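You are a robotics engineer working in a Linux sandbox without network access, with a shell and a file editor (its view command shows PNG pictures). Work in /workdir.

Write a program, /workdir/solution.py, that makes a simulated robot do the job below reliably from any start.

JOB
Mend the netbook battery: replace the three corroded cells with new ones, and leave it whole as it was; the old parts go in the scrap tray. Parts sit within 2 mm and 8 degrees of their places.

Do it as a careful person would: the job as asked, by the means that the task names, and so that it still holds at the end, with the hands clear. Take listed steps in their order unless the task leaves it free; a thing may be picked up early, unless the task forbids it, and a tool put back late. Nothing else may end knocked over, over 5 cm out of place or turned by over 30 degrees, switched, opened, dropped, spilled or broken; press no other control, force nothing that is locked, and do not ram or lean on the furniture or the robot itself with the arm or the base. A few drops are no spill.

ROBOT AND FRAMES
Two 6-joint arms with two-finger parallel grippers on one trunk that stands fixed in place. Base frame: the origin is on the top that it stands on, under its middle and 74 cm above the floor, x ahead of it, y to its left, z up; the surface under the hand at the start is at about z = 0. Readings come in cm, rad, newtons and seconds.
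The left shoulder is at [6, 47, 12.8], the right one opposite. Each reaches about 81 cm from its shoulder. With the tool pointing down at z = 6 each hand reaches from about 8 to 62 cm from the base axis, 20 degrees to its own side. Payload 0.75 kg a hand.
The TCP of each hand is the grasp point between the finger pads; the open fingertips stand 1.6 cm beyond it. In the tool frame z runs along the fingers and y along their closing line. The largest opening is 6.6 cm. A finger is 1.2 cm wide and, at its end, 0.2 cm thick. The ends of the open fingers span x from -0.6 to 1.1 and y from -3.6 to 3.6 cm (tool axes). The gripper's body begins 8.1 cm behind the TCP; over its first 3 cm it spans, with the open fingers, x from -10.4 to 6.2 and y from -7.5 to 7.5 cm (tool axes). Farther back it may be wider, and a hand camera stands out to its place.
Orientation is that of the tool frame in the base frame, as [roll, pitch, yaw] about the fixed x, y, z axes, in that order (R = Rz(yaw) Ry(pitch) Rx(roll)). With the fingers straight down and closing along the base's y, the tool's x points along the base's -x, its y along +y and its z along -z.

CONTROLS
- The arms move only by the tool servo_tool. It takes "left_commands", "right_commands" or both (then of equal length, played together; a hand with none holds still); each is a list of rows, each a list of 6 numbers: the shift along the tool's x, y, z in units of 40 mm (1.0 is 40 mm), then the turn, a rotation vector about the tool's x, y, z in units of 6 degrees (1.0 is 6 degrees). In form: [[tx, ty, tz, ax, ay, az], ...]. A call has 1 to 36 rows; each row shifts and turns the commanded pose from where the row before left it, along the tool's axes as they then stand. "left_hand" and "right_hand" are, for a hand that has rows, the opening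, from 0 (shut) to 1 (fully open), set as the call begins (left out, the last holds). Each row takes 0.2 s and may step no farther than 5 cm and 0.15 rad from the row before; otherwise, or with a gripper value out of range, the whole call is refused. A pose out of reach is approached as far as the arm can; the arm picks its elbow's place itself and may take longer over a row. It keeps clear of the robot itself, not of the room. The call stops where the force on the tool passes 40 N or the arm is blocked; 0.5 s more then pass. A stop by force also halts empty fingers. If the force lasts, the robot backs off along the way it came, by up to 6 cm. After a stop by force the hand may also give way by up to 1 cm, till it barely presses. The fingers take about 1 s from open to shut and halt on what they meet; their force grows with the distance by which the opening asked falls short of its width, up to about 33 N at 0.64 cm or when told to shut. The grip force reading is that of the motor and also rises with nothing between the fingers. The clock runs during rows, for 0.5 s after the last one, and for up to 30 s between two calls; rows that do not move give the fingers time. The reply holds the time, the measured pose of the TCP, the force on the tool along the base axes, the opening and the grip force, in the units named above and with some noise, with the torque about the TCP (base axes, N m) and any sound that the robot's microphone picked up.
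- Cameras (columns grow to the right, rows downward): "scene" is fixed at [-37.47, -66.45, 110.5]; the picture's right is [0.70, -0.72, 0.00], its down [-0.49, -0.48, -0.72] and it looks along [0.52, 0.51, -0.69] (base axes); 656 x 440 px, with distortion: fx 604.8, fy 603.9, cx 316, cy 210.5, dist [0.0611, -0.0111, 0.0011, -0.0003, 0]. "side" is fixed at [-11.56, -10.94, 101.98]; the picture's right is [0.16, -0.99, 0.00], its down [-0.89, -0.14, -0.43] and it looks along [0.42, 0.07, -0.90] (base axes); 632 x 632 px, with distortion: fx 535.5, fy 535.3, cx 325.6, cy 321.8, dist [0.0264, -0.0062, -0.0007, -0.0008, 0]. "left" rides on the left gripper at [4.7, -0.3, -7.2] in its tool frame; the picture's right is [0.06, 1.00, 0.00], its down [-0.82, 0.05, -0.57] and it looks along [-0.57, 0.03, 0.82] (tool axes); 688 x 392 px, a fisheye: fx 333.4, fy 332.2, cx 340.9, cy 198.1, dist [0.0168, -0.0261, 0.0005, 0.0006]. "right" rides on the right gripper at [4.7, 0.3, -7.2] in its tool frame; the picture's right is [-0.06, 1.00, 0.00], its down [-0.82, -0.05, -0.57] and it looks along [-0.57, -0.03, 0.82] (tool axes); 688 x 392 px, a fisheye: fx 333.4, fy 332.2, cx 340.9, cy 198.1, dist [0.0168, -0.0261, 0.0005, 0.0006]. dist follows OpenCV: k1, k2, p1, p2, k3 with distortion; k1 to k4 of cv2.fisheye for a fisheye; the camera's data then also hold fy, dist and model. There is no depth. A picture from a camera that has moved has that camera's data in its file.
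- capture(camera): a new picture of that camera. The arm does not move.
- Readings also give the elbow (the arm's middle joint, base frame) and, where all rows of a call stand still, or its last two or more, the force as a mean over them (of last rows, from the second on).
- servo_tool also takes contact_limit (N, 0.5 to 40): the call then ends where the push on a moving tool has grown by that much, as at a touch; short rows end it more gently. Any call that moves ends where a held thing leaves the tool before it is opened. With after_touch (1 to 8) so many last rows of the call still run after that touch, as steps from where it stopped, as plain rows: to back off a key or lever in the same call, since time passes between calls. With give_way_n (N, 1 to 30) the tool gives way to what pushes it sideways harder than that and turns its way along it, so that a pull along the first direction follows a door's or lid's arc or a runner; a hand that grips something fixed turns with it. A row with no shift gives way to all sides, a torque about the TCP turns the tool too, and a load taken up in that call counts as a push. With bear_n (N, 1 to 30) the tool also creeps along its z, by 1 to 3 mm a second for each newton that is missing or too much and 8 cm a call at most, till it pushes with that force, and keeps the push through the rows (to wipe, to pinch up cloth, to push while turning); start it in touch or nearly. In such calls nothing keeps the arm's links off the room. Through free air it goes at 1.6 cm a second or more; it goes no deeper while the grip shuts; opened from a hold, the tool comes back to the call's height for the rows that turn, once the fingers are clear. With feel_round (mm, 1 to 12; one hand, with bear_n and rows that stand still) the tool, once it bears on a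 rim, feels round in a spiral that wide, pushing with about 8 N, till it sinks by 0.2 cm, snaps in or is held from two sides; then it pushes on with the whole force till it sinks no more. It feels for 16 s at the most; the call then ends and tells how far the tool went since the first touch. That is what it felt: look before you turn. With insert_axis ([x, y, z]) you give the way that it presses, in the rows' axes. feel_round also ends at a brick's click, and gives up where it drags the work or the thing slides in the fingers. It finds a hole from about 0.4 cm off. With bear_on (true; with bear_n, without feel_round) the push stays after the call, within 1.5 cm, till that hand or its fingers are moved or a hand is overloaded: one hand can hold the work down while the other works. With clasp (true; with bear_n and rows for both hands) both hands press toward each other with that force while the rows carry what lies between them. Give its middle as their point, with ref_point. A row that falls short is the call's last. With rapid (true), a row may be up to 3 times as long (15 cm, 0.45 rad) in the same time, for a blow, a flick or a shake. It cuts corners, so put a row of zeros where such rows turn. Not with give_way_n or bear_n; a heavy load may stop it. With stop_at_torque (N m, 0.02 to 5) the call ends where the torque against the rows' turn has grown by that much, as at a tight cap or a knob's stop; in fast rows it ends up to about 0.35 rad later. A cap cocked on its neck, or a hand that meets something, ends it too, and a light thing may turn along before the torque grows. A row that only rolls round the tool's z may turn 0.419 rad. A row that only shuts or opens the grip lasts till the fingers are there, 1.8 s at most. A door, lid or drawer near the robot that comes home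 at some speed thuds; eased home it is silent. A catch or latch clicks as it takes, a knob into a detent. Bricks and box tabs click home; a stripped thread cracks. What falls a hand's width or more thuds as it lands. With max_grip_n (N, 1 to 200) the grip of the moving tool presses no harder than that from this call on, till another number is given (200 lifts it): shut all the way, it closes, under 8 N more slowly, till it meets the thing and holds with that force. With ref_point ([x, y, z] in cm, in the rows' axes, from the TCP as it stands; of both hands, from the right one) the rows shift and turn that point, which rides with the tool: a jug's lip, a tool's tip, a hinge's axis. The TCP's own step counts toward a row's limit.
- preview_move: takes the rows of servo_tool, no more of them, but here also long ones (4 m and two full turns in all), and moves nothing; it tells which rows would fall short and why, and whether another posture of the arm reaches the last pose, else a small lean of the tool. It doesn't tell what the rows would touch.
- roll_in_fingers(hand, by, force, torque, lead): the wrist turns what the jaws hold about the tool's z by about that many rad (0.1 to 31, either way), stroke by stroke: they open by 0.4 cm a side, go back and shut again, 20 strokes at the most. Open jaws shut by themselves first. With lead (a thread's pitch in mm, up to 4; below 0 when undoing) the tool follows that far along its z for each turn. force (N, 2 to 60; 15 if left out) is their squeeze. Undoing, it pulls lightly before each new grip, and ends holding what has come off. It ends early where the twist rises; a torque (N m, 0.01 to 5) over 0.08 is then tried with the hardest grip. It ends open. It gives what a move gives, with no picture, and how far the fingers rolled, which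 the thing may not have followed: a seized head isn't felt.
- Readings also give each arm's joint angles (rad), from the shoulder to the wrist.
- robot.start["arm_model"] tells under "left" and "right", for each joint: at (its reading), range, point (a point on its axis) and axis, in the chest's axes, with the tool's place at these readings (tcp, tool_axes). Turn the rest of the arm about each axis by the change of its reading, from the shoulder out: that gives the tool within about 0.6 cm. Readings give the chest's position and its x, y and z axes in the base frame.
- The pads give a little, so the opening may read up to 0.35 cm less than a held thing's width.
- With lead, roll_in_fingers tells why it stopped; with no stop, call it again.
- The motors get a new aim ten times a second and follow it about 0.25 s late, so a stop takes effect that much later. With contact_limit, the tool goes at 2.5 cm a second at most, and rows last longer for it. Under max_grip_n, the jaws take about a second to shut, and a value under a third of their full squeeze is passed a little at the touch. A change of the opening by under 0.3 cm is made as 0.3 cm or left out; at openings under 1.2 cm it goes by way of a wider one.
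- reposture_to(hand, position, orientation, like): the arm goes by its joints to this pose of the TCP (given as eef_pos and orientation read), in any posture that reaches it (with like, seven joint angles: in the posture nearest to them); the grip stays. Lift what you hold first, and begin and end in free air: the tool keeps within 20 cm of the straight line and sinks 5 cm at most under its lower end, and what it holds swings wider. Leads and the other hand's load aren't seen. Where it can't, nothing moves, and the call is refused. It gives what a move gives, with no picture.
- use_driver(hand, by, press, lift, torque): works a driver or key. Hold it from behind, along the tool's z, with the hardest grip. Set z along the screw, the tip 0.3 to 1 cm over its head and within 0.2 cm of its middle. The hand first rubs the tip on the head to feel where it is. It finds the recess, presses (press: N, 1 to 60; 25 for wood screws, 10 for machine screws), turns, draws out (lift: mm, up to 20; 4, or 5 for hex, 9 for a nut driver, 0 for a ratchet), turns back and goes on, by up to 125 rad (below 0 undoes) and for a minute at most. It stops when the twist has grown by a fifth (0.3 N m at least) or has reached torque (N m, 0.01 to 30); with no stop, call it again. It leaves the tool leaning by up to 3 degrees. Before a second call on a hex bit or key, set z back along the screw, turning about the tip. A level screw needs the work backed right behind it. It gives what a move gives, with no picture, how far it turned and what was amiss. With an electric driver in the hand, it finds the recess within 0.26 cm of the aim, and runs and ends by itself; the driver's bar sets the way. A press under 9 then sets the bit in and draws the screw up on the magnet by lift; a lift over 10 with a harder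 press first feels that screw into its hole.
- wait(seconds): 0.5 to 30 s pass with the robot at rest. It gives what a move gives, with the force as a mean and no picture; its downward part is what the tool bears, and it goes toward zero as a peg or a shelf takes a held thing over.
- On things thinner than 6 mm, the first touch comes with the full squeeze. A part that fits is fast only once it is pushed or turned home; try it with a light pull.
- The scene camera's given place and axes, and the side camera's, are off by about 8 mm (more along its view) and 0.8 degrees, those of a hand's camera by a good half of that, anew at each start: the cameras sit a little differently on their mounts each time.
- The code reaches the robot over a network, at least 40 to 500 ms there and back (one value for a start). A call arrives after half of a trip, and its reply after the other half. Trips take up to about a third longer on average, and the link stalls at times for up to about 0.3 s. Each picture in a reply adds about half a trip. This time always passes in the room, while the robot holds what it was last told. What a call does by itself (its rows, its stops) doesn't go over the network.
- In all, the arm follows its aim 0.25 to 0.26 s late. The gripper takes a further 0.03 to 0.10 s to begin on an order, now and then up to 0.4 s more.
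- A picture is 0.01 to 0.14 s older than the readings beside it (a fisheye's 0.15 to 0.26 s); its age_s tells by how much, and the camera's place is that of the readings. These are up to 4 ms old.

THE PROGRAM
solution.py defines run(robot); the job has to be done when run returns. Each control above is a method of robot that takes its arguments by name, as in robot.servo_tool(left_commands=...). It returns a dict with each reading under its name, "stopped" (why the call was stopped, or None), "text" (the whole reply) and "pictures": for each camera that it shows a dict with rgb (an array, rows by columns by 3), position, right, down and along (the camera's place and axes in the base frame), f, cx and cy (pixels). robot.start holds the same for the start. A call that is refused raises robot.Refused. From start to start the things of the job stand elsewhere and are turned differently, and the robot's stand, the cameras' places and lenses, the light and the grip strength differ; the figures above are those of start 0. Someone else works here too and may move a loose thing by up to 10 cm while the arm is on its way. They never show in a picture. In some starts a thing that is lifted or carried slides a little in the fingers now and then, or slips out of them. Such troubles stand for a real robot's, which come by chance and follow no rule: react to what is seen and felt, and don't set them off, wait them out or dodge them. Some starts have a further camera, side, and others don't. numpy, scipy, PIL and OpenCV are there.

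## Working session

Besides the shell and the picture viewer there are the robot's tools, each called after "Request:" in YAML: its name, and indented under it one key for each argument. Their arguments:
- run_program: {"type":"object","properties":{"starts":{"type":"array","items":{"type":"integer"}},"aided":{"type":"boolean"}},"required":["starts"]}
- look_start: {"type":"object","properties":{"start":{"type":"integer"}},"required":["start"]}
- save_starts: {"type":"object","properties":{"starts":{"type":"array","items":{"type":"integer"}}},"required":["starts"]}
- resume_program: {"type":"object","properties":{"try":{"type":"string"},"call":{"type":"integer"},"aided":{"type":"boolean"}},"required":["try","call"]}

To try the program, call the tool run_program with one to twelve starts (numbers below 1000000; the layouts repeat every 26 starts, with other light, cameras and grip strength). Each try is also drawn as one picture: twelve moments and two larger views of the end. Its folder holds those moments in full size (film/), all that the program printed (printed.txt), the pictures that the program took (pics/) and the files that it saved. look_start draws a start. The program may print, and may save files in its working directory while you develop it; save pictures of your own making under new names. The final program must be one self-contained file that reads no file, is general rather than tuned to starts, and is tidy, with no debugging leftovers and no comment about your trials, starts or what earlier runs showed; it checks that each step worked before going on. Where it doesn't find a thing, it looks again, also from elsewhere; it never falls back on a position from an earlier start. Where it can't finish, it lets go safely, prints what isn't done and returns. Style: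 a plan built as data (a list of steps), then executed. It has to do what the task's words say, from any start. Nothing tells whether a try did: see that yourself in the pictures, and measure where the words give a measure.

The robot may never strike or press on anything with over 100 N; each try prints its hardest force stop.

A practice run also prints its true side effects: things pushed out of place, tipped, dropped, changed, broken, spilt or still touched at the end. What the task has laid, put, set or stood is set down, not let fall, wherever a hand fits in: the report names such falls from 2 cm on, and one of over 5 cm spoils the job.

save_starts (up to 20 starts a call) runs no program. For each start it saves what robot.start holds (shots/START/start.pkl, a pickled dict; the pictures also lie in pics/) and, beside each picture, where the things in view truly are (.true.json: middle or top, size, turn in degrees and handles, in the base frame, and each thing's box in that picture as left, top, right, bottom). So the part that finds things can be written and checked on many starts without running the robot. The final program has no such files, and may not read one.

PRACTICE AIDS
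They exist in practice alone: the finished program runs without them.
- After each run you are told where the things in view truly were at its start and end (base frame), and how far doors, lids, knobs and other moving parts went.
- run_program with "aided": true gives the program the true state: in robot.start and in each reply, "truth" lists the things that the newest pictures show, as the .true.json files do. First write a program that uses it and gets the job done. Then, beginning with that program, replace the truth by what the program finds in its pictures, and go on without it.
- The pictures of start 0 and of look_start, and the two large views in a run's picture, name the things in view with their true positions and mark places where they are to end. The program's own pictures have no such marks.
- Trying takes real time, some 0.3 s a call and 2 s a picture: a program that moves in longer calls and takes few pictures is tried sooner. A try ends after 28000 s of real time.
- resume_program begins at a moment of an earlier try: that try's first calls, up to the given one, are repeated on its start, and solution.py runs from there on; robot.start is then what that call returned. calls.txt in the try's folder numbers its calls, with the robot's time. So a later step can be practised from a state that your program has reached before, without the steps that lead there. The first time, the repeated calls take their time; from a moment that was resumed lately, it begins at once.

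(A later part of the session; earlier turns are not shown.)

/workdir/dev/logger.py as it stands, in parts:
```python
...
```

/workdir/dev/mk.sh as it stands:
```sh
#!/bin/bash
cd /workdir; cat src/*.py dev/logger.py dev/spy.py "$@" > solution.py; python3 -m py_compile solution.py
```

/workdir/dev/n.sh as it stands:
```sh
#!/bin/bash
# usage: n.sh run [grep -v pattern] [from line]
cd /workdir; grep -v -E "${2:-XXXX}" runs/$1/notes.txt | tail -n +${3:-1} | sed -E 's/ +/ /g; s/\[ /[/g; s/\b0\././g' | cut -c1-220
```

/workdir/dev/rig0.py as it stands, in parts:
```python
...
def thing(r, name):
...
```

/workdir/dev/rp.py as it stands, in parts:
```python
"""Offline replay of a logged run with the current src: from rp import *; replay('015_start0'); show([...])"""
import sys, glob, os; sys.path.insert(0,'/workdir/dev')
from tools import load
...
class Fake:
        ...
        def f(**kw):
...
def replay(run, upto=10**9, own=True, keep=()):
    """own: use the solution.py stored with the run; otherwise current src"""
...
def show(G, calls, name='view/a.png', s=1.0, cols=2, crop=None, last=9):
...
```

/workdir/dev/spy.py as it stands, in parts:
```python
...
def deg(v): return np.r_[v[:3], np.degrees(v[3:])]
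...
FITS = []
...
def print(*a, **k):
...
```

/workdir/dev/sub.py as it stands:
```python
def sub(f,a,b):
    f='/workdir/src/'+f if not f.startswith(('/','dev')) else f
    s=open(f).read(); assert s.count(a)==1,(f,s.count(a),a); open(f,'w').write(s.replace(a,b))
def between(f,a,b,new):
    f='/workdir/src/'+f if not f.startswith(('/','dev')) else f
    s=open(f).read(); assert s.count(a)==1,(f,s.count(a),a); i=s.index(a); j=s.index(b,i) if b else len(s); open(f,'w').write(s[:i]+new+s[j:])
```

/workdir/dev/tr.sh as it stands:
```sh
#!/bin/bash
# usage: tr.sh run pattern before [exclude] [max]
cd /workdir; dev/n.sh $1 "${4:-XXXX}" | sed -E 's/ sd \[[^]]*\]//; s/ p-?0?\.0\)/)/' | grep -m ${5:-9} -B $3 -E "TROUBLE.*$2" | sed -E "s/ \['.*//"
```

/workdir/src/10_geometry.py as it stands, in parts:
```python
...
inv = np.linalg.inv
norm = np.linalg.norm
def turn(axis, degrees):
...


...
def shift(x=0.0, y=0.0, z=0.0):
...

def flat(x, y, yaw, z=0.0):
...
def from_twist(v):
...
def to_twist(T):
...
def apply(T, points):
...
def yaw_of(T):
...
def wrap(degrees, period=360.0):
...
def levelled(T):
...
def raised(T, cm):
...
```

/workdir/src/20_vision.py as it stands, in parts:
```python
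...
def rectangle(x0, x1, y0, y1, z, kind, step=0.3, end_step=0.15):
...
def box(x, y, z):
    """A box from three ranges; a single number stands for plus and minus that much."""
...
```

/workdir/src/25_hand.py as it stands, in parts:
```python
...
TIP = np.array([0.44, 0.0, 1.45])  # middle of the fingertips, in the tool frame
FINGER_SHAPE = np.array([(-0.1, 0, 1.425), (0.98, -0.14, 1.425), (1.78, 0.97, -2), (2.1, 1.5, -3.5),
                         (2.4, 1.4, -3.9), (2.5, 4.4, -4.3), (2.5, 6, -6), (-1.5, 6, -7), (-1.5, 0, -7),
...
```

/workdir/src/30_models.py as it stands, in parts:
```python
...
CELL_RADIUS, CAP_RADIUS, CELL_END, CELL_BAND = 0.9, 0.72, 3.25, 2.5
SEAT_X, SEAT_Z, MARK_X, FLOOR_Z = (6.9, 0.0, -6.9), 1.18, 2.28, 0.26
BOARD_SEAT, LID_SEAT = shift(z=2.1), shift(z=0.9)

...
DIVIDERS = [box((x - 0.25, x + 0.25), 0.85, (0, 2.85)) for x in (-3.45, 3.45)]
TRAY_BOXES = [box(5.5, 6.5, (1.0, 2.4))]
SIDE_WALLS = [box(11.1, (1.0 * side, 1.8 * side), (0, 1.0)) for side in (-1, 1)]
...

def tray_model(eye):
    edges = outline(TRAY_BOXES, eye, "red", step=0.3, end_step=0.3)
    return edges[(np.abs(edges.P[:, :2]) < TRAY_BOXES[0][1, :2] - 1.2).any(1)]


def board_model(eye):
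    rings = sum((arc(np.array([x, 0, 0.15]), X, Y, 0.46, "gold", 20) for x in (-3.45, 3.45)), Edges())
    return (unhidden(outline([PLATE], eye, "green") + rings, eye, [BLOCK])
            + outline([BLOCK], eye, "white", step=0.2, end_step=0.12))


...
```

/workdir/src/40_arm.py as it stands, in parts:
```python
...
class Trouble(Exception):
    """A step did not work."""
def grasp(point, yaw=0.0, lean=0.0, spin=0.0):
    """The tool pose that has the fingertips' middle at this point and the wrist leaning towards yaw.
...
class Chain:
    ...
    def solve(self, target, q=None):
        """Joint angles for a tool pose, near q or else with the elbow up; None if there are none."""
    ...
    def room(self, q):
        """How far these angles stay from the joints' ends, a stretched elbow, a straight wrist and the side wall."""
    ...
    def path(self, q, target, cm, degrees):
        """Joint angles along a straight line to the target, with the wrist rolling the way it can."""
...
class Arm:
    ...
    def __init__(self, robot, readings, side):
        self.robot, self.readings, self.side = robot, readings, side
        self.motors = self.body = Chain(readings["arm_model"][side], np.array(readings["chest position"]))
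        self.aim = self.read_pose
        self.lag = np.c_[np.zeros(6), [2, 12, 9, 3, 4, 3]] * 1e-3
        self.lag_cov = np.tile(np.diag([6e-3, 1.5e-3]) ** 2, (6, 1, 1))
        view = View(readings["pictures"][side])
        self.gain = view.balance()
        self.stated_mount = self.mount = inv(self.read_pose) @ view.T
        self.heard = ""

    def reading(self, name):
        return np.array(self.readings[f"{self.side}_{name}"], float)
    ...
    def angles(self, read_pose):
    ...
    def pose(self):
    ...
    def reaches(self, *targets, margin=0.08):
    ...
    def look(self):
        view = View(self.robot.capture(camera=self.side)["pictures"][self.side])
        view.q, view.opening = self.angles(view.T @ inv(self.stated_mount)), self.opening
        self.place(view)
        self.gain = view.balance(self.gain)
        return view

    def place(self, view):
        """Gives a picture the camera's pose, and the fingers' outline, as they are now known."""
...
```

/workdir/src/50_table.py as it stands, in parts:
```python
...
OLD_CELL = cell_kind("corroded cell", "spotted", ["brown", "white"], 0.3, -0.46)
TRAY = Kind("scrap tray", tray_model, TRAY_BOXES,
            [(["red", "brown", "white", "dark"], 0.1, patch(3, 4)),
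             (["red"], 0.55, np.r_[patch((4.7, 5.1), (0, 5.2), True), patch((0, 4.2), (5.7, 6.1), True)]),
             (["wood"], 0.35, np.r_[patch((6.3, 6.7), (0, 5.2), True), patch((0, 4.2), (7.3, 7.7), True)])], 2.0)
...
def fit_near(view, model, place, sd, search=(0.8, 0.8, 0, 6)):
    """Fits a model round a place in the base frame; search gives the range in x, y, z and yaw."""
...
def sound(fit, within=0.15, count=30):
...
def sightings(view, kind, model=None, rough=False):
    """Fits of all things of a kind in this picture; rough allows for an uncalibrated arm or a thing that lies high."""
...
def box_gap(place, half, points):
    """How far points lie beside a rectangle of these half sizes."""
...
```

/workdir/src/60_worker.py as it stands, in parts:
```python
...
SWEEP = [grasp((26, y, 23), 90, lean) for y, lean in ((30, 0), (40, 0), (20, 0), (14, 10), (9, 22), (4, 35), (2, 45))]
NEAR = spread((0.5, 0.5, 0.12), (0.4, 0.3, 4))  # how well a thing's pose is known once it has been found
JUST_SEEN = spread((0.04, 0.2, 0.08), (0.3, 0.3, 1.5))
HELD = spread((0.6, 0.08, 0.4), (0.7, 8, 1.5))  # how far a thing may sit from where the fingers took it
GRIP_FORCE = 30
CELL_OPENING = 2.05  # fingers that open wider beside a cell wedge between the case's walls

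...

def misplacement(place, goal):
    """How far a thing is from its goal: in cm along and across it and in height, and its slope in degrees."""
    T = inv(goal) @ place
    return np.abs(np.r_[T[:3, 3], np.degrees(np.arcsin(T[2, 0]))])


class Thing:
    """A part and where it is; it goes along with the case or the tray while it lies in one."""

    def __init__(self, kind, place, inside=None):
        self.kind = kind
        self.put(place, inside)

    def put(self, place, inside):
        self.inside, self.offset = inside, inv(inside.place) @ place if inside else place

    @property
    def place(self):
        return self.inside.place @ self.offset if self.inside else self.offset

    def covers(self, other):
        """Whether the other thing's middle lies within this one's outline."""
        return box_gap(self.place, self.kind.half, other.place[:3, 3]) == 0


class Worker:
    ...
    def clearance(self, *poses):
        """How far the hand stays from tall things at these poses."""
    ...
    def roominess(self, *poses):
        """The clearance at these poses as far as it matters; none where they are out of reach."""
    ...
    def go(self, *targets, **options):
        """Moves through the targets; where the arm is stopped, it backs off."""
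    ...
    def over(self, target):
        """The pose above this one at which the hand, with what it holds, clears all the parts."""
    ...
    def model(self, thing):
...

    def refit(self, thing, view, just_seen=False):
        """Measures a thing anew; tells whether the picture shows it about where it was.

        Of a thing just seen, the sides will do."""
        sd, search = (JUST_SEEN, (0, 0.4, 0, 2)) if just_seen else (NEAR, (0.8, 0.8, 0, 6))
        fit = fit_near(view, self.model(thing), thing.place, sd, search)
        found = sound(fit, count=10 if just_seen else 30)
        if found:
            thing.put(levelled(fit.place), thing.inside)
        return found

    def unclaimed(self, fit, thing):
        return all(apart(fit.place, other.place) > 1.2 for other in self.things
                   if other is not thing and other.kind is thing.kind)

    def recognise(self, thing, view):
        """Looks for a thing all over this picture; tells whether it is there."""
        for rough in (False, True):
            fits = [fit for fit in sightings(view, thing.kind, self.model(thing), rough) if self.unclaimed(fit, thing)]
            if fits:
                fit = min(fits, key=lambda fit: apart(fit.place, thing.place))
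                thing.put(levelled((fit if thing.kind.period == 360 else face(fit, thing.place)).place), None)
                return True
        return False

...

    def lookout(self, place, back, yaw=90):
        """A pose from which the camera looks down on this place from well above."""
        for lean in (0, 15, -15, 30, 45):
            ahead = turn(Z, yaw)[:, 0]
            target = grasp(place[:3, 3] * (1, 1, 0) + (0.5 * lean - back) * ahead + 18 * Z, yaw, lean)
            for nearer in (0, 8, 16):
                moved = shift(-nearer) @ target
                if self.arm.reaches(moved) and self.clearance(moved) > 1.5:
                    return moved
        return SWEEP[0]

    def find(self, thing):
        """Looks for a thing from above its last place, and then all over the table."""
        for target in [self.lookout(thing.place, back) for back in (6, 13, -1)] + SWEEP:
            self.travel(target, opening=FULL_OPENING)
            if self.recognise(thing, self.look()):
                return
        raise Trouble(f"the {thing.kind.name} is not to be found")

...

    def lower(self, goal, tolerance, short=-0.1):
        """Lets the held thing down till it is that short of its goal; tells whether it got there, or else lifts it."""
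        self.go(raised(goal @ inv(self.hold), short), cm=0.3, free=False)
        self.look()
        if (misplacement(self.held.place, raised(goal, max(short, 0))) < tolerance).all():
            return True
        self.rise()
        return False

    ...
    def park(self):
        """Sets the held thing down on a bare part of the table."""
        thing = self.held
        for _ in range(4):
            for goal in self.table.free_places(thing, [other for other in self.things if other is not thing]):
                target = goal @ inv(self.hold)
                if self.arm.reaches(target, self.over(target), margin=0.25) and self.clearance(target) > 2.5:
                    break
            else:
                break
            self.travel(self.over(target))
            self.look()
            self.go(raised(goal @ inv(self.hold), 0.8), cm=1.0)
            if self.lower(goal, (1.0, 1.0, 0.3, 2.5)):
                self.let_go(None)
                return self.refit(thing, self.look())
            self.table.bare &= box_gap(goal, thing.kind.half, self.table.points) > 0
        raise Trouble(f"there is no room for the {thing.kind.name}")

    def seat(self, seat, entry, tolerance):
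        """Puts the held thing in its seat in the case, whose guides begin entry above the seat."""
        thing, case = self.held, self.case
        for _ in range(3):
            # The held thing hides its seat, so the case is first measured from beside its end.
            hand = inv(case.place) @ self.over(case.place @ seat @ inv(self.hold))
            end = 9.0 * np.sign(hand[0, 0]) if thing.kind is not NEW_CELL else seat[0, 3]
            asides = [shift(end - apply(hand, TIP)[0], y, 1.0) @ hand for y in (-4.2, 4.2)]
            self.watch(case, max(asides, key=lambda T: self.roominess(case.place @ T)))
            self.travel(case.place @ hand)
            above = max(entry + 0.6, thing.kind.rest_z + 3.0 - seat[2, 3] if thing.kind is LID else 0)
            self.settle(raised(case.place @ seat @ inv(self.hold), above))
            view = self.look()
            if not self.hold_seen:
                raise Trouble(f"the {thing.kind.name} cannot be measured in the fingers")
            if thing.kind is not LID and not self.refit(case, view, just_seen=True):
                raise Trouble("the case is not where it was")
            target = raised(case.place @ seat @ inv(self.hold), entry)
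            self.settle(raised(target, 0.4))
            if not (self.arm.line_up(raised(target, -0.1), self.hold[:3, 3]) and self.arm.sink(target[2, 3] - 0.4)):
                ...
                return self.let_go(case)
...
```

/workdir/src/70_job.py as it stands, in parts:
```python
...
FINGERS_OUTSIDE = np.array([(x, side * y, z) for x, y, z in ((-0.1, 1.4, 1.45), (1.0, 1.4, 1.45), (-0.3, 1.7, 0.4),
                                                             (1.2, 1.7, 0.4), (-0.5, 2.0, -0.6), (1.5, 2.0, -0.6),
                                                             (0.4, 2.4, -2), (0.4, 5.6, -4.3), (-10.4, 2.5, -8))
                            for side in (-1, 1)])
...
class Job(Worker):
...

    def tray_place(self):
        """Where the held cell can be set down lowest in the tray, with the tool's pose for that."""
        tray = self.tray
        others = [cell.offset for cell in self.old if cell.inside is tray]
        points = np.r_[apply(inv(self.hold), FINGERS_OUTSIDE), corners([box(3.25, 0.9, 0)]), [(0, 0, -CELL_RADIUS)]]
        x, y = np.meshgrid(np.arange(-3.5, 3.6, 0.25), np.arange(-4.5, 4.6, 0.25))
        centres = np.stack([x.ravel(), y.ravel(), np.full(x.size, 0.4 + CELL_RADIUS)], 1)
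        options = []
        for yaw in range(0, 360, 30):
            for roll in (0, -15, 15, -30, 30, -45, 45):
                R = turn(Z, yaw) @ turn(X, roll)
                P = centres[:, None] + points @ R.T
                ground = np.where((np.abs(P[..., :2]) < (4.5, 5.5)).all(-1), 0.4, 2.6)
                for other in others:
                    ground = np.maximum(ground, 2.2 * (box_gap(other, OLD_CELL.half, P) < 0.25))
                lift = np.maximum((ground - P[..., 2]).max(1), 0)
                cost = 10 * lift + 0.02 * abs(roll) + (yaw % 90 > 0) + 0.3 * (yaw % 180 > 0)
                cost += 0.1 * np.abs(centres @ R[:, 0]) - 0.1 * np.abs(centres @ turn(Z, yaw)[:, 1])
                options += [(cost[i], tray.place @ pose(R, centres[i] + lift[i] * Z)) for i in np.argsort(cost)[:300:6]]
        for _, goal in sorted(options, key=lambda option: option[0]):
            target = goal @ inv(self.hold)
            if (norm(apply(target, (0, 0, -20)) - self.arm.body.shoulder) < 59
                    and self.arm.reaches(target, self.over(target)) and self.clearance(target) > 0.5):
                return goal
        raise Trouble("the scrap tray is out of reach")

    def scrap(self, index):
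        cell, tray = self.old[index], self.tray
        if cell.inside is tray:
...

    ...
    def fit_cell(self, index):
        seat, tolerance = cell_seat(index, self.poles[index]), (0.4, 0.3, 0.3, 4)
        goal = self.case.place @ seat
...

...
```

```bash
cd /workdir; cat > dev/e.py <<'E'
import sys; sys.path.insert(0,'/workdir/dev')
from sub import *
sub('40_arm.py','''        self.heard = ""

''','''        self.mount_readings, self.heard = [], ""

''')
sub('40_arm.py','''        view.q, view.opening = self.angles(view.T @ inv(self.stated_mount)), self.opening
''','''        # The arm may have crept on since its last reading; the camera's stated pose tells where to.
        self.mount_readings.append(to_twist(inv(self.read_pose @ self.stated_mount) @ view.T))
        usual = self.stated_mount @ from_twist(np.median(self.mount_readings, axis=0))
        view.q, view.opening = self.angles(view.T @ inv(usual)), self.opening
''')
E
python3 dev/e.py; cat > dev/t.py <<'E'
from rp import *
import numpy as np
for run,c in (('026_start109',165),('026_start113',148)):
    G=replay(run,c); globals().update({k:v for k,v in G.items() if not k.startswith('__')}); job=G['_job']; print=G['_print']
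    print(run,'tray',G['_p'](job.tray.place),[G['_p'](x.offset) for x in job.old if x.inside is job.tray],'hold',deg(to_twist(job.hold)))
    for yaw in (0,180):
      for y in (-3.5,0,3.5):
        goal=job.tray.place@flat(0,y,yaw,1.3); t=goal@inv(job.hold); q=job.arm.body.solve(t)
        print(yaw,y,'wrist %.1f'%norm(apply(t,(0,0,-20))-job.arm.body.shoulder),q,'room %.2f'%job.arm.body.room(q),'cl %.1f'%job.clearance(t))
    print(G['_p'](inv(job.tray.place)@job.tray_place()))
E
python3 dev/t.py;  python3 dev/rp.py 026_start113 148,152,184 0.66 0,0,688,392 3 >/dev/null
```

```text
log ends
<function run at 0x7fda73591080> tray (30.24 -7.23 -0.12 y121.7 p0.0) ['(-0.01 3.49 1.58 y-179.7 p0.0)', '(-0.25 -0.54 1.52 y-179.2 p0.0)'] hold [   0.28    0.02    0.99 -178.16    0.05  -25.61]
0 -3.5 wrist 65.8 None room -inf cl 5.5
0 0 wrist 66.1 None room -inf cl 3.2
0 3.5 wrist 66.6 None room -inf cl 1.5
180 -3.5 wrist 53.6 [ 1.11  0.72  1.18 -0.02  0.94 -3.02] room 0.03 cl 11.8
180 0 wrist 53.9 [ 1.17  0.74  1.15 -0.04  0.96 -2.94] room 0.11 cl 12.2
180 3.5 wrist 54.6 [ 1.24  0.77  1.11 -0.06  0.98 -2.87] room 0.18 cl 10.5
(2.00 1.50 1.30 y90.0 p0.0)
log ends
<function run at 0x7fda70656520> tray (30.26 -8.32 -0.02 y-74.4 p0.0) ['(0.00 3.23 1.44 y0.1 p0.0)'] hold [   0.6     0.02    1.03 -178.3     0.12  -24.45]
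0 -3.5 wrist 54.5 [ 1.21  0.76  1.11 -0.05  0.99  3.08] room -0.02 cl 12.8
0 0 wrist 54.9 [ 1.15  0.78  1.08 -0.02  1.01  3.  ] room 0.05 cl 9.8
0 3.5 wrist 55.6 [ 1.08  0.81  1.03 -0.01  1.04  2.93] room 0.12 cl 6.5
180 -3.5 wrist 66.8 None room -inf cl 11.8
180 0 wrist 67.1 None room -inf cl 8.4
180 3.5 wrist 67.7 None room -inf cl 4.7
(-2.25 1.50 1.30 y90.0 p0.0)
```

View /workdir/view/a.png

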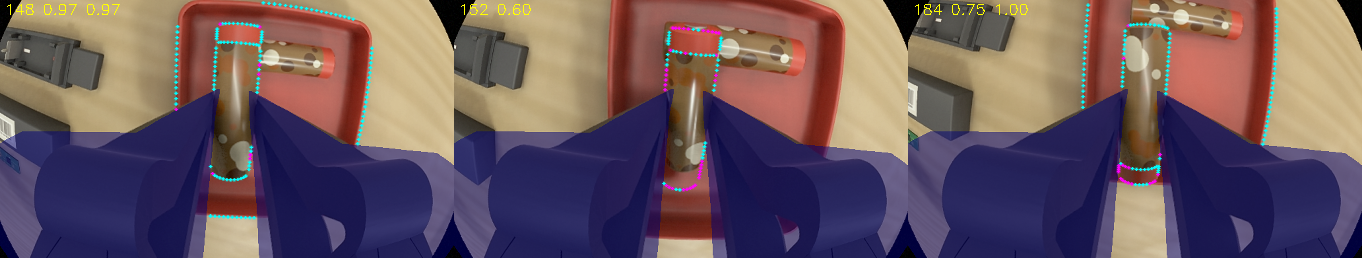

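```bash
cd /workdir; cat > dev/t.py <<'E'
from rp import *
import numpy as np
G=replay('026_start105',321,keep=(293,321)); globals().update({k:v for k,v in G.items() if not k.startswith('__')}); job=G['_job']; print=G['_print']
for c in (293,321):
    a,b=[f for f in FITS if f[0]==c][-2:]
    print(G['_f'](b[3]),deg(to_twist(inv(a[3].T)@b[3].T)))
show(G,[293,321],s=1.0,crop=(150,0,538,392))
E
python3 dev/t.py; grep -h seated runs/026*/notes.txt | sed -E 's/ +/ /g; s/sd.*//' 
```

```text
put corroded cell 3 in the scrap tray: the scrap tray is not where it was
lay new cell 3 in, red end to plus: the new cell does not lie in its seat
lay new cell 3 in, red end to plus: the new cell does not lie in its seat
log ends
sh 1.00 iv 1.00 n 104 sd [0.02 0.01 0.06] [-7.09  0.01  0.83  0.01  1.13 -0.15]
sh 1.00 iv 1.00 n 104 sd [0.02 0.01 0.07] [-7.15  0.02  0.86 -0.    0.45  0.04]
[229] seated [0.08 0.02 0.2 2.38] sh 1.00 iv 1.00 n 104 
[263] seated [0.05 0.04 0.17 2.12] sh 1.00 iv 1.00 n 104 
[293] TROUBLE the new cell does not lie in its seat ['fit_cell:1533', 'new:1664', 'check_seated:1524']
[321] TROUBLE the new cell does not lie in its seat ['fit_cell:1533', 'new:1664', 'check_seated:1524']
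[351] seated [0.2 0.02 0.29 0.41] sh 1.00 iv 1.00 n 104 
[388] seated [0.03 0.05 0.01 0.2 ] sh 0.77 iv 0.87 n 155 
[201] seated [0.09 0.06 0.14 3.04] sh 1.00 iv 1.00 n 104 
[229] seated [0.05 0.04 0.19 1.9 ] sh 1.00 iv 1.00 n 104 
[265] seated [0.09 0.04 0.18 1.99] sh 1.00 iv 1.00 n 104 
[262] seated [0.06 0.04 0.15 2.85] sh 1.00 iv 1.00 n 104 
[293] seated [0.04 0.03 0.18 1.55] sh 1.00 iv 1.00 n 104 
[331] seated [0.08 0.04 0.19 1.62] sh 1.00 iv 1.00 n 104 
[370] seated [0.04 0.03 0.06 0.16] sh 0.79 iv 0.89 n 156 
[203] seated [0.02 0.05 0.15 3.36] sh 1.00 iv 1.00 n 104 
[237] seated [0.08 0.01 0.23 2.4 ] sh 1.00 iv 1.00 n 104 
[272] seated [0.09 0.05 0.14 3.12] sh 1.00 iv 1.00 n 104 
[395] seated [0.1 0.03 0.01 0.22] sh 0.77 iv 0.87 n 149 
[203] seated [0.05 0.04 0.15 2.93] sh 1.00 iv 1.00 n 104 
[230] seated [0.04 0.05 0.22 1.29] sh 1.00 iv 1.00 n 104 
[257] seated [0.06 0.01 0.19 1.85] sh 1.00 iv 1.00 n 104 
[438] seated [0.01 0.02 0.02 0.16] sh 0.77 iv 0.89 n 158 
```

View /workdir/view/a.png

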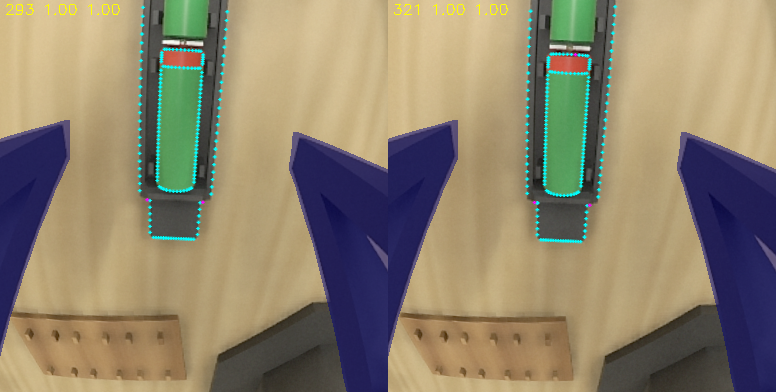

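```bash
cd /workdir; cat > dev/e.py <<'E'
import sys; sys.path.insert(0,'/workdir/dev')
from sub import *
between('60_worker.py','def misplacement(','class Thing','''def misplacement(place, goal):
    """How far a thing is from its goal: in cm along it, across it and above it, and its slope in degrees."""
    T = inv(goal) @ place
    return np.r_[np.abs(T[:2, 3]), T[2, 3], np.degrees(np.arcsin(abs(T[2, 0])))]


''')
sub('60_worker.py','found = sound(fit, count=10 if just_seen else 30)','found = sound(fit, 0.3, 10) if just_seen else sound(fit)')
sub('70_job.py','(0.4, 0.3, 0.3, 4)','(0.4, 0.3, 0.3, 6)')
between('70_job.py','    def tray_place(self','    def scrap(self','''    def tray_place(self):
        """Where the held cell can be set down lowest in the tray, and with the most room left for the others."""
        others = [cell.offset for cell in self.old if cell.inside is self.tray]
        body = [(x, y, z) for x in np.linspace(-3.25, 3.25, 7) for y, z in ((-0.9, 0), (0, -0.9), (0.9, 0))]
        points = np.r_[apply(inv(self.hold), FINGERS_OUTSIDE), body]
        centres = np.array([(x, y, TRAY_FLOOR + CELL_RADIUS) for x in np.arange(-3, 3.1, 0.5)
                            for y in np.arange(-3.5, 3.6, 0.5)])
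        options = []
        for yaw in range(0, 360, 10):
            for roll in (0, -15, 15, -30, 30, -45, 45):
                R = turn(Z, yaw) @ turn(X, roll)
                P = centres[:, None] + points @ R.T
                ground = np.where((np.abs(P[..., :2]) < (4.4, 5.4)).all(-1), TRAY_FLOOR, 2.6)
                for other in others:
                    ground = np.maximum(ground, 2.2 * (box_gap(other, OLD_CELL.half, P) < 0.35))
                lift = np.maximum((ground - P[..., 2]).max(1), 0)
                cost = 10 * lift + 0.02 * abs(roll) + 0.03 * abs(wrap(yaw, 90)) + 0.5 * abs(R[1, 0])
                cost += 0.2 * np.abs(centres @ R[:, 0]) - 0.2 * np.abs(centres @ turn(Z, yaw)[:, 1])
                options += [(cost[i], R, centres[i] + lift[i] * Z) for i in np.argsort(cost)[:40]]
        for _, R, centre in sorted(options, key=lambda option: option[0]):
            goal = self.tray.place @ pose(R, centre)
            target = goal @ inv(self.hold)
            if (norm(apply(target, WRIST) - self.arm.body.shoulder) < 59
                    and self.arm.reaches(target, self.over(target), margin=0.05) and self.clearance(target) > 0.5):
                return goal
        raise Trouble("the scrap tray is out of reach")

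''')
sub('30_models.py','BOARD_SEAT, LID_SEAT =','TRAY_FLOOR = 0.4\nBOARD_SEAT, LID_SEAT =')
sub('25_hand.py','FINGER_SHAPE = ','WRIST = np.array([0.0, 0.0, -20.0])\nFINGER_SHAPE = ')
E
python3 dev/e.py; dev/mk.sh;  cat > dev/t.py <<'E'
from rp import *
import numpy as np, time
for run,c in (('026_start109',163),('026_start113',145),('026_start112',100),('026_start105',162)):
    G=replay(run,c,own=False); globals().update({k:v for k,v in G.items() if not k.startswith('__')}); job=G['_job']; print=G['_print']
    if job.held is None: print('no'); continue
    t=time.time(); print(G['_p'](inv(job.tray.place)@job.tray_place()), [G['_p'](x.offset) for x in job.old if x.inside is job.tray],time.time()-t)
E
python3 dev/t.py
```

```text
diverged at 44: servo_tool vs capture
no
lift the board out: the fingers do not get down beside the board
diverged at 97: servo_tool vs capture
no
diverged at 41: capture vs servo_tool
no
diverged at 41: capture vs servo_tool
no
```

Request:
run_program:
  starts: [106,113,114,115,116,117]
  aided: true

```text
start 106: the program ran to its end; ended at 674 s after 358 calls; force stops 0; side effects: none; picture: runs/027_start106/film.png
truly, at the start (base frame, cm): green cell middle [37.5, 20.9, 0.9], turned -126.0 degrees; green cell middle [18.3, 18.5, 0.9], turned -30.0 degrees; green cell middle [22.1, 26.7, 0.9], turned 52.0 degrees; battery lid middle [30.6, 18.0, 2.2], turned -90.0 degrees; scrap tray top [21.7, -6.1, 0.4], turned -67.0 degrees; cell rest middle [32.6, 41.5, 0.7], turned -90.0 degrees; battery case middle [30.6, 18.0, 1.4], turned -90.0 degrees; battery leaflet middle [53.7, 9.4, 13.3], turned -95.0 degrees
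truly, at the end (base frame, cm): green cell middle [31.2, 11.4, 1.2], turned -88.0 degrees; green cell middle [30.7, 25.2, 1.1], turned -88.0 degrees; green cell middle [30.9, 18.2, 1.2], turned -88.0 degrees; battery lid middle [31.0, 18.3, 2.2], turned -88.0 degrees; corroded cell middle [21.8, -6.2, 1.3], turned -66.0 degrees; corroded cell middle [24.6, -5.2, 1.3], turned -67.0 degrees; corroded cell middle [19.2, -7.6, 1.3], turned -67.0 degrees; scrap tray top [21.8, -6.2, 0.4], turned -67.0 degrees; battery case middle [31.0, 18.3, 1.4], turned -88.0 degrees; cell rest middle [32.6, 41.5, 0.7], turned -90.0 degrees; scrap tray middle [21.8, -6.2, 1.2], turned -67.0 degrees; battery leaflet middle [53.7, 9.4, 13.3], turned -95.0 degrees
The battery is mended.

start 113: the program ran to its end; ended at 535 s after 363 calls; force stops 0; side effects: none; picture: runs/027_start113/film.png
truly, at the start (base frame, cm): green cell middle [37.9, 21.8, 0.9], turned 91.0 degrees; green cell middle [34.0, 53.6, 0.9], turned -45.0 degrees; green cell middle [21.2, 45.8, 0.9], turned -92.0 degrees; battery lid middle [30.6, 18.0, 2.2], turned -90.0 degrees; scrap tray top [31.3, -7.5, 0.4], turned -73.0 degrees; scrap tray middle [31.3, -7.5, 1.2], turned -73.0 degrees; battery case middle [30.6, 18.0, 1.4], turned -90.0 degrees; cell rest middle [32.6, 41.5, 0.7], turned -90.0 degrees; battery leaflet middle [58.2, 9.2, 13.3], turned -95.0 degrees
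truly, at the end (base frame, cm): green cell middle [30.8, 10.8, 1.1], turned -89.0 degrees; green cell middle [30.6, 24.6, 1.1], turned -89.0 degrees; green cell middle [30.7, 17.6, 1.2], turned -89.0 degrees; battery lid middle [30.7, 17.6, 2.2], turned -89.0 degrees; corroded cell middle [31.3, -7.8, 1.3], turned -73.0 degrees; corroded cell middle [28.4, -8.6, 1.3], turned -74.0 degrees; corroded cell middle [35.0, -6.6, 1.3], turned -74.0 degrees; scrap tray top [31.4, -7.5, 0.4], turned -73.0 degrees; cell rest middle [32.6, 41.5, 0.7], turned -90.0 degrees; battery case middle [30.7, 17.6, 1.4], turned -89.0 degrees; scrap tray middle [31.4, -7.5, 1.2], turned -73.0 degrees; battery leaflet middle [58.2, 9.2, 13.3], turned -95.0 degrees
The battery is mended.

start 114: the program ran to its end; ended at 331 s after 202 calls; force stops 0; side effects: none; picture: runs/027_start114/film.png
truly, at the start (base frame, cm): green cell middle [49.5, 22.7, 0.9], turned -99.0 degrees; green cell middle [46.9, 33.1, 0.9], turned 164.0 degrees; green cell middle [42.6, 49.9, 0.9], turned -22.0 degrees; battery lid middle [35.6, 18.0, 2.2], turned -90.0 degrees; scrap tray top [41.3, -9.0, 0.4], turned -96.0 degrees; scrap tray middle [41.3, -9.0, 1.2], turned -96.0 degrees; battery case middle [35.6, 18.0, 1.4], turned -90.0 degrees; cell rest middle [37.6, 41.5, 0.7], turned -90.0 degrees; battery leaflet middle [65.0, 15.8, 13.3], turned -96.0 degrees
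truly, at the end (base frame, cm): protection board middle [42.7, 17.5, 0.5], turned -90.0 degrees; green cell middle [49.5, 22.7, 0.9], turned -99.0 degrees; green cell middle [46.9, 33.1, 0.9], turned 164.0 degrees; green cell middle [42.6, 49.9, 0.9], turned -22.0 degrees; battery lid middle [28.8, 17.2, 1.3], turned -90.0 degrees; corroded cell middle [35.5, 24.7, 1.2], turned -90.0 degrees; corroded cell middle [35.5, 17.8, 1.2], turned -90.0 degrees; corroded cell middle [31.2, -7.7, 0.9], turned -95.0 degrees; scrap tray top [41.4, -9.0, 0.4], turned -96.0 degrees; cell rest middle [37.6, 41.5, 0.7], turned -90.0 degrees; battery case middle [35.5, 17.8, 1.4], turned -90.0 degrees; scrap tray middle [41.4, -9.0, 1.2], turned -96.0 degrees
put corroded cell 1 in the scrap tray: the scrap tray is not where it was
put corroded cell 1 in the scrap tray: the scrap tray is not where it was
put corroded cell 1 in the scrap tray: the scrap tray is not where it was
put corroded cell 1 in the scrap tray: the scrap tray is not where it was
Not done: put corroded cell 1 in the scrap tray; put corroded cell 2 in the

start 115: the program ran to its end; ended at 547 s after 336 calls; force stops 0; side effects: none; picture: runs/027_start115/film.png
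truly, at the start (base frame, cm): green cell middle [46.9, 15.6, 0.9], turned -61.0 degrees; green cell middle [22.9, 22.3, 0.9], turned 57.0 degrees; green cell middle [58.6, 43.3, 0.9], turned -10.0 degrees; battery lid middle [35.6, 18.0, 2.2], turned -90.0 degrees; scrap tray top [31.8, -7.3, 0.4], turned -114.0 degrees; cell rest middle [37.6, 41.5, 0.7], turned -90.0 degrees; battery case middle [35.6, 18.0, 1.4], turned -90.0 degrees; scrap tray middle [31.8, -7.3, 1.2], turned -114.0 degrees
truly, at the end (base frame, cm): green cell middle [35.6, 10.7, 1.2], turned -91.0 degrees; green cell middle [35.7, 17.6, 1.2], turned -91.0 degrees; green cell middle [35.9, 24.4, 1.2], turned -91.0 degrees; battery lid middle [35.7, 17.6, 2.2], turned -91.0 degrees; corroded cell middle [32.3, -7.6, 1.3], turned -113.0 degrees; corroded cell middle [35.0, -8.3, 1.3], turned -114.0 degrees; corroded cell middle [28.5, -6.0, 1.3], turned -114.0 degrees; scrap tray top [31.8, -7.3, 0.4], turned -114.0 degrees; cell rest middle [37.6, 41.5, 0.7], turned -90.0 degrees; battery case middle [35.7, 17.6, 1.4], turned -91.0 degrees; scrap tray middle [31.8, -7.3, 1.2], turned -114.0 degrees; battery leaflet middle [64.3, 12.0, 13.3], turned -98.0 degrees
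The battery is mended.

start 116: the program ran to its end; ended at 454 s after 335 calls; force stops 0; side effects: none; picture: runs/027_start116/film.png
truly, at the start (base frame, cm): green cell middle [44.4, 34.6, 0.9], turned -117.0 degrees; green cell middle [43.5, 15.3, 0.9], turned 133.0 degrees; green cell middle [39.5, 49.8, 0.9], turned -175.0 degrees; battery lid middle [30.6, 18.0, 2.2], turned -90.0 degrees; scrap tray top [32.2, -8.3, 0.4], turned -115.0 degrees; scrap tray middle [32.2, -8.3, 1.2], turned -115.0 degrees; cell rest middle [32.6, 41.5, 0.7], turned -90.0 degrees; battery case middle [30.6, 18.0, 1.4], turned -90.0 degrees; battery leaflet middle [60.0, 11.1, 13.3], turned -95.0 degrees
truly, at the end (base frame, cm): green cell middle [30.3, 18.2, 1.2], turned -90.0 degrees; green cell middle [30.4, 11.3, 1.2], turned -90.0 degrees; green cell middle [30.3, 25.1, 1.2], turned -90.0 degrees; battery lid middle [30.4, 18.2, 2.2], turned -90.0 degrees; corroded cell middle [32.7, -8.7, 1.3], turned -115.0 degrees; corroded cell middle [35.6, -10.0, 1.3], turned -114.0 degrees; corroded cell middle [29.1, -6.8, 1.3], turned -115.0 degrees; scrap tray top [32.2, -8.3, 0.4], turned -115.0 degrees; battery case middle [30.4, 18.2, 1.4], turned -90.0 degrees; cell rest middle [32.6, 41.5, 0.7], turned -90.0 degrees; scrap tray middle [32.2, -8.3, 1.2], turned -115.0 degrees; battery leaflet middle [60.0, 11.1, 13.3], turned -95.0 degrees
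The battery is mended.

start 117: the program ran to its end; ended at 602 s after 409 calls; force stops 0; side effects: none; picture: runs/027_start117/film.png
truly, at the start (base frame, cm): green cell middle [22.1, 45.5, 0.9], turned 42.0 degrees; green cell middle [21.8, 29.6, 0.9], turned -31.0 degrees; green cell middle [50.0, 34.1, 0.9], turned -162.0 degrees; battery lid middle [30.6, 18.0, 2.2], turned -90.0 degrees; scrap tray top [21.9, -6.6, 0.4], turned -101.0 degrees; scrap tray middle [21.9, -6.6, 1.2], turned -101.0 degrees; battery case middle [30.6, 18.0, 1.4], turned -90.0 degrees; battery leaflet middle [56.0, 6.8, 13.3], turned -104.0 degrees; cell rest middle [32.6, 41.5, 0.7], turned -90.0 degrees
truly, at the end (base frame, cm): green cell middle [30.7, 23.5, 1.2], turned -91.0 degrees; green cell middle [30.5, 9.8, 1.1], turned -91.0 degrees; green cell middle [30.6, 16.6, 1.2], turned -91.0 degrees; battery lid middle [30.6, 16.6, 2.2], turned -91.0 degrees; corroded cell middle [21.7, -6.6, 1.3], turned -101.0 degrees; corroded cell middle [24.8, -7.4, 1.3], turned -101.0 degrees; corroded cell middle [19.2, -6.3, 1.3], turned -101.0 degrees; scrap tray top [21.9, -6.6, 0.4], turned -101.0 degrees; cell rest middle [32.6, 41.5, 0.7], turned -90.0 degrees; battery case middle [30.6, 16.6, 1.4], turned -91.0 degrees; scrap tray middle [21.9, -6.6, 1.2], turned -101.0 degrees; battery leaflet middle [56.0, 6.8, 13.3], turned -104.0 degrees
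lay new cell 3 in, red end to plus: the new cell does not go into its seat
The battery is mended.
```

```bash
cd /workdir; dev/tr.sh 027_start114 'tray' 2 XXX 2; grep -c "lower False" runs/027*/notes.txt; dev/tr.sh 027_start117 'seat' 31 'settle' | cut -c1-130; c=$(grep -m1 "refit scrap tray FAIL" runs/027_start114/notes.txt | sed -E 's/\[([0-9]+)\].*/\1/'); python3 dev/rp.py 027_start114 $c 1 >/dev/null
```

```text
[126] hold corroded cell w 1.70 sh .91 iv .76 n 75 d [-.01 .01 -.05 -. 2.04 -.28]
[126] refit scrap tray FAIL (42.04 -9.62 -.80 y-96.5) sh .56 iv .39 n 32 d [.03 .01 .03 .03 -.04 -.49]
[126] TROUBLE the scrap tray is not where it was
--
[150] hold corroded cell w 1.70 sh .79 iv .72 n 65 d [. -.01 -.01 -. .43 .05]
[150] refit scrap tray FAIL (42.05 -9.60 -.81 y-96.5) sh .48 iv .33 n 20 d [-. -.13 -.01 -.01 . -.02]
[150] TROUBLE the scrap tray is not where it was
runs/027_start106/notes.txt:1
runs/027_start113/notes.txt:0
runs/027_start114/notes.txt:0
runs/027_start115/notes.txt:0
runs/027_start116/notes.txt:0
runs/027_start117/notes.txt:3
[237] seated [.02 .02 -.17 1.81] sh 1.00 iv 1.00 n 104
[237] STEP lay new cell 3 in, red end to plus t 371
[239] refit case OK (30.05 17.68 .03 y-90.0) sh .99 iv 1.00 n 219 d [-.03 . -.03 . -.1 .07]
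[241] refit new cell OK (21.66 45.58 .87 y42.2) sh 1.00 iv 1.00 n 104 d [.1 -.07 -. -. -.02 .1 ]
[244] refit new cell OK (21.70 45.59 .91 y42.2) sh 1.00 iv 1.00 n 104 d [.04 -.02 .04 -. -.03 -.01]
[247] grip (0,) 1.68
[249] hold new cell w 1.68 sh .92 iv .72 n 72 d [.03 .01 .02 . .26 .05]
[251] hold new cell w 1.68 sh .85 iv .73 n 70 d [.01 .01 . -. -.13 .08]
[251] refit case OK (30.05 17.67 .06 y-90.0) sh .97 iv .38 n 96 d [.01 . .02 .01 -. .03]
[254] hold new cell w 1.68 sh .93 iv .73 n 73 d [-.01 .01 .02 -. -.6 -.04]
[254] refit case OK (30.03 17.66 .08 y-89.9) sh 1.00 iv .24 n 57 d [.01 -.02 .03 . .07 .06]
[261] lineup [-.12 .1 -.5 -.28 .27 -.01]
[262] sink dz .16 [-.19 .11 .13 -.66 -.04 .08] [-4.1 5.5 5.4]
[264] hold new cell w 1.68 sh .92 iv .61 n 59 d [-.03 -.01 .21 -. -24.11 .52]
[265] lower False (30.02 24.56 1.26 y-89.9) [.18 .1 1.08 23.92]
[267] hold new cell w 1.68 sh .96 iv .61 n 61 d [.01 -. .02 -. -.84 . ]
[267] refit case OK (30.08 17.64 .07 y-90.1) sh .95 iv .32 n 81 d [.02 .05 -.02 . -.03 -.17]
[270] hold new cell w 1.68 sh 1.00 iv .61 n 63 d [.01 -. .06 -. -.55 -.15]
[270] refit case OK (30.05 17.63 .05 y-90.0) sh .93 iv .13 n 30 d [.01 -.03 -.02 . -.07 .07]
[272] lineup [-.07 .07 -.48 -.18 .03 .15]
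[273] sink dz .02 [-.03 .01 .26 -.85 -.48 .12] [-3.7 3. 3.2]
[275] hold new cell w 1.66 sh .83 iv .61 n 57 d [-.01 -. -.03 -. .56 -.1 ]
[276] lower False (30.05 24.53 1.23 y-90.0) [.37 .3 1.25 .35]
[278] hold new cell w 1.66 sh .97 iv .60 n 61 d [. . -.01 -. -.25 .08]
[278] refit case OK (30.24 17.32 .05 y-90.1) sh .97 iv .32 n 81 d [.31 .18 -. -.01 -.01 -.15]
[281] hold new cell w 1.66 sh .92 iv .61 n 60 d [.01 . .05 -. -.36 -.04]
[281] refit case OK (30.21 17.32 .06 y-90.0) sh .93 iv .06 n 13 d [. -.02 .02 -. .04 .13]
[287] lineup [-.09 .11 -.55 -.26 .82 .1 ]
[288] sink dz .06 [-.08 .04 .22 -.81 .3 .26] [.6 -1.6 3.3]
[290] hold new cell w 1.66 sh .89 iv .60 n 58 d [-.01 . -.02 -. .32 -.06]
[291] lower False (30.21 24.22 1.24 y-90.0) [.39 .27 1.29 .78]
[291] TROUBLE the new cell does not go into its seat
```

View /workdir/view/a.png

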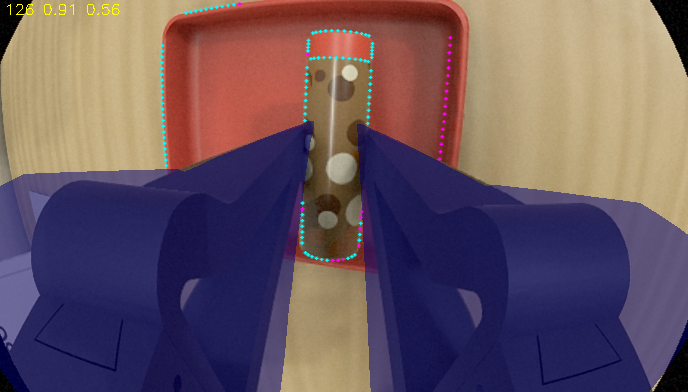

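```bash
cd /workdir; dev/n.sh 027_start114 | grep -E "tray|calibrate" | grep -v STEP | head -8 | cut -c1-200; grep -h "refit scrap tray OK" runs/02[67]*/notes.txt | awk '{print $8}' | sort -n | awk '{a[NR]=$1} END{print a[1],a[5],a[int(NR/4)],a[int(NR/2)],a[int(3*NR/4)],a[NR]}';  c=$(grep -m1 "refit scrap tray" runs/027_start114/notes.txt | sed -E 's/\[([0-9]+)\].*/\1/'); python3 dev/rp.py 027_start114 $c,$((c+2)) 1 >/dev/null
```

```text
[23] calibrate left 9 (35.92 17.56 .00 y-90.5 p0.0) chi .58
[25] recognise scrap tray False (35.92 17.56 .00 y-90.5 p0.0)
[27] recognise scrap tray False (35.92 17.56 .00 y-90.5 p0.0)
[29] recognise scrap tray False (35.92 17.56 .00 y-90.5 p0.0)
[31] recognise scrap tray False (35.92 17.56 .00 y-90.5 p0.0)
[33] recognise scrap tray False (35.92 17.56 .00 y-90.5 p0.0)
[35] recognise scrap tray False (35.92 17.56 .00 y-90.5 p0.0)
[37] recognise scrap tray False (35.92 17.56 .00 y-90.5 p0.0)
-0.82 -0.27 -0.14 -0.09 -0.05 0.01
```

View /workdir/view/a.png

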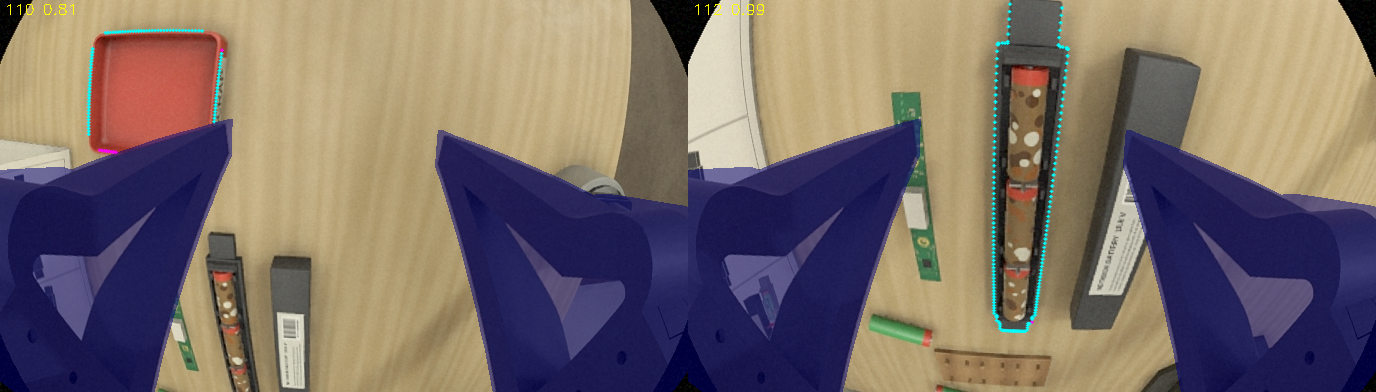

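```bash
cd /workdir; cat > dev/e.py <<'E'
import sys; sys.path.insert(0,'/workdir/dev')
from sub import *
between('30_models.py','def tray_model(eye)','def board_model','''def tray_model(eye):
    """The straight parts of the rim, where no outer wall shows below them."""
    edges = rectangle(-5.5, 5.5, -6.5, 6.5, 2.4, "red", 0.25, 0.25)
    straight = (np.abs(edges.P[:, :2]) < (4.3, 5.3)).any(1)
    return edges[straight & (((edges.P - eye) * edges.inward).sum(1) < 0.15 * (eye[2] - 2.4))]


''')
sub('30_models.py','TRAY_BOXES = [box(5.5, 6.5, (1.0, 2.4))]','TRAY_BOXES = [box(5.5, 6.5, (0, 2.4))]')
between('60_worker.py','    def refit(self','    def unclaimed(','''    def refit(self, thing, view, just_seen=False):
        """Measures a thing anew; tells whether the picture shows it about where it was.

        Of a thing just seen, the sides will do."""
        if just_seen:
            fit = fit_near(view, self.model(thing), thing.place, JUST_SEEN, (0, 0.4, 0, 2))
        else:
            above = thing.place[2, 3] - thing.kind.rest_z
            fit = fit_near(view, self.model(thing), raised(thing.place, -above * (above < 0.25)), NEAR)
        found = sound(fit, 0.3, 10) if just_seen else sound(fit)
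        if found:
            thing.put(levelled(fit.place), thing.inside)
        return found

''')
sub('60_worker.py','for rough in (False, True):','for rough in (False, True) if thing.kind.width else (False,):')
between('60_worker.py','    def lookout(self','    def find(self','''    def lookout(self, place, back):
        """A pose from which the camera looks down on this place from well above."""
        for nearer in (0, 8, 16):
            for lean in (0, 15, -15, 30, 45):
                target = grasp((place[0, 3] - nearer, place[1, 3] + 0.42 * lean - back, 18), 90, lean)
                if self.roominess(target) > 1.5:
                    return target
        return SWEEP[0]

''')
sub('60_worker.py','''    def lower(self''','''    def tool_for(self, goal):
        """The tool's pose that has the held thing at this goal, but leans no more than the hand has room for."""
        T = goal @ inv(self.hold)
        lean = np.degrees(np.arcsin(T[2, 0]))
        return T @ shift(*TIP) @ pose(turn(Y, np.clip(lean, -MOST_LEAN, MOST_LEAN) - lean)) @ shift(*-TIP)

    def lower(self''')
sub('60_worker.py','GRIP_FORCE = 30\n','GRIP_FORCE, MOST_LEAN = 30, 33\n')
sub('60_worker.py','self.go(raised(goal @ inv(self.hold), short)','self.go(raised(self.tool_for(goal), short)')
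sub('60_worker.py','target = goal @ inv(self.hold)\n                if','target = self.tool_for(goal)\n                if')
sub('60_worker.py','self.go(raised(goal @ inv(self.hold), 0.8), cm=1.0)','self.go(raised(self.tool_for(goal), 0.8), cm=1.0)')
sub('60_worker.py','''            # The held thing hides its seat''','''            if not np.allclose(self.tool_for(seat), seat @ inv(self.hold)):
                raise Trouble(f"the {thing.kind.name} has swung round in the fingers")
            # The held thing hides its seat''')
E
python3 dev/e.py; dev/mk.sh; cat > dev/t.py <<'E'
from lib import *
class W(Worker):
    def __init__(s): pass
w=W()
for l in (45,-45,20):
    w.hold=inv(grasp((0,0,-.4),0,l)); T=w.tool_for(flat(10,5,30,1)); print(np.degrees(np.arcsin(T[2,0])),apply(T,TIP),np.allclose(T,flat(10,5,30,1)@inv(w.hold)))
import rp, time
for run in ('027_start114','027_start113','027_start115','026_start112','026_start105','025_start110'):
    G=rp.replay(run,24,keep=range(30)); job=G['_job']
    V=[]; [V.append(f[1]) for f in G['FITS'] if not any(f[1] is v for v in V)]
    tr=[t for t in G['L'][0][2]['truth'] if t['name']=='scrap tray'][0]
    print(run,tr['centre'],tr['yaw'],[(np.round(f.place[:3,3],1).tolist(),round(yaw_of(f.place)),round(f.share,2),round(f.in_view,2)) for v in V[:7] for f in sightings(v,TRAY)])
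E
python3 dev/t.py | sed 's/np.float64//g'
```

```text
32.99999999999999 [10.   5.   0.6] False
-32.99999999999999 [10.   5.   0.6] False
19.999999999999996 [10.   5.   0.6] True
log endsTraceback (most recent call last):
  File "/workdir/dev/t.py", line 12, in <module>
    print(run,tr['centre'],tr['yaw'],[(np.round(f.place[:3,3],1).tolist(),round(yaw_of(f.place)),round(f.share,2),round(f.in_view,2)) for v in V[:7] for f in sightings(v,TRAY)])
              ~~^^^^^^^^^^
KeyError: 'centre'
```

```bash
cd /workdir; sed -i "s/tr\['centre'\]/tr.get('centre',tr.get('top'))/" dev/t.py; python3 dev/t.py | sed 's/np.float64//g' | grep start; sed -n 1,3p dev/rp.py >/dev/null
```

```text
027_start114 [41.3, -9.0, 0.4] -96.0 [([41.3, -9.4, -0.0], 84, (1.0), 1.0), ([41.3, -9.4, -0.0], 84, (1.0), 1.0)]
027_start113 [31.3, -7.5, 0.4] -73.0 [([30.4, -8.4, 0.0], 106, (1.0), 1.0), ([30.4, -8.4, 0.0], 106, (1.0), 0.81)]
027_start115 [31.8, -7.3, 0.4] -114.0 [([31.1, -7.7, 0.1], 66, (1.0), 1.0), ([31.1, -7.7, 0.1], 66, (1.0), 0.91)]
026_start112 [38.8, -5.0, 0.4] -74.0 [([38.3, -5.5, 0.0], 106, (1.0), 1.0), ([38.3, -5.5, 0.0], 106, (1.0), 0.82)]
026_start105 [23.5, -10.0, 0.4] -59.0 [([23.0, -10.3, 0.1], 121, (1.0), 0.75), ([23.0, -10.3, 0.1], 121, (1.0), 1.0)]
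025_start110 [19.0, 3.5, 0.4] -96.0 [([21.0, 4.6, 0.1], 86, (1.0), 1.0), ([21.0, 4.6, 0.1], 86, (1.0), 0.79), ([21.0, 4.6, 0.0], 86, (1.0), 0.65)]
```

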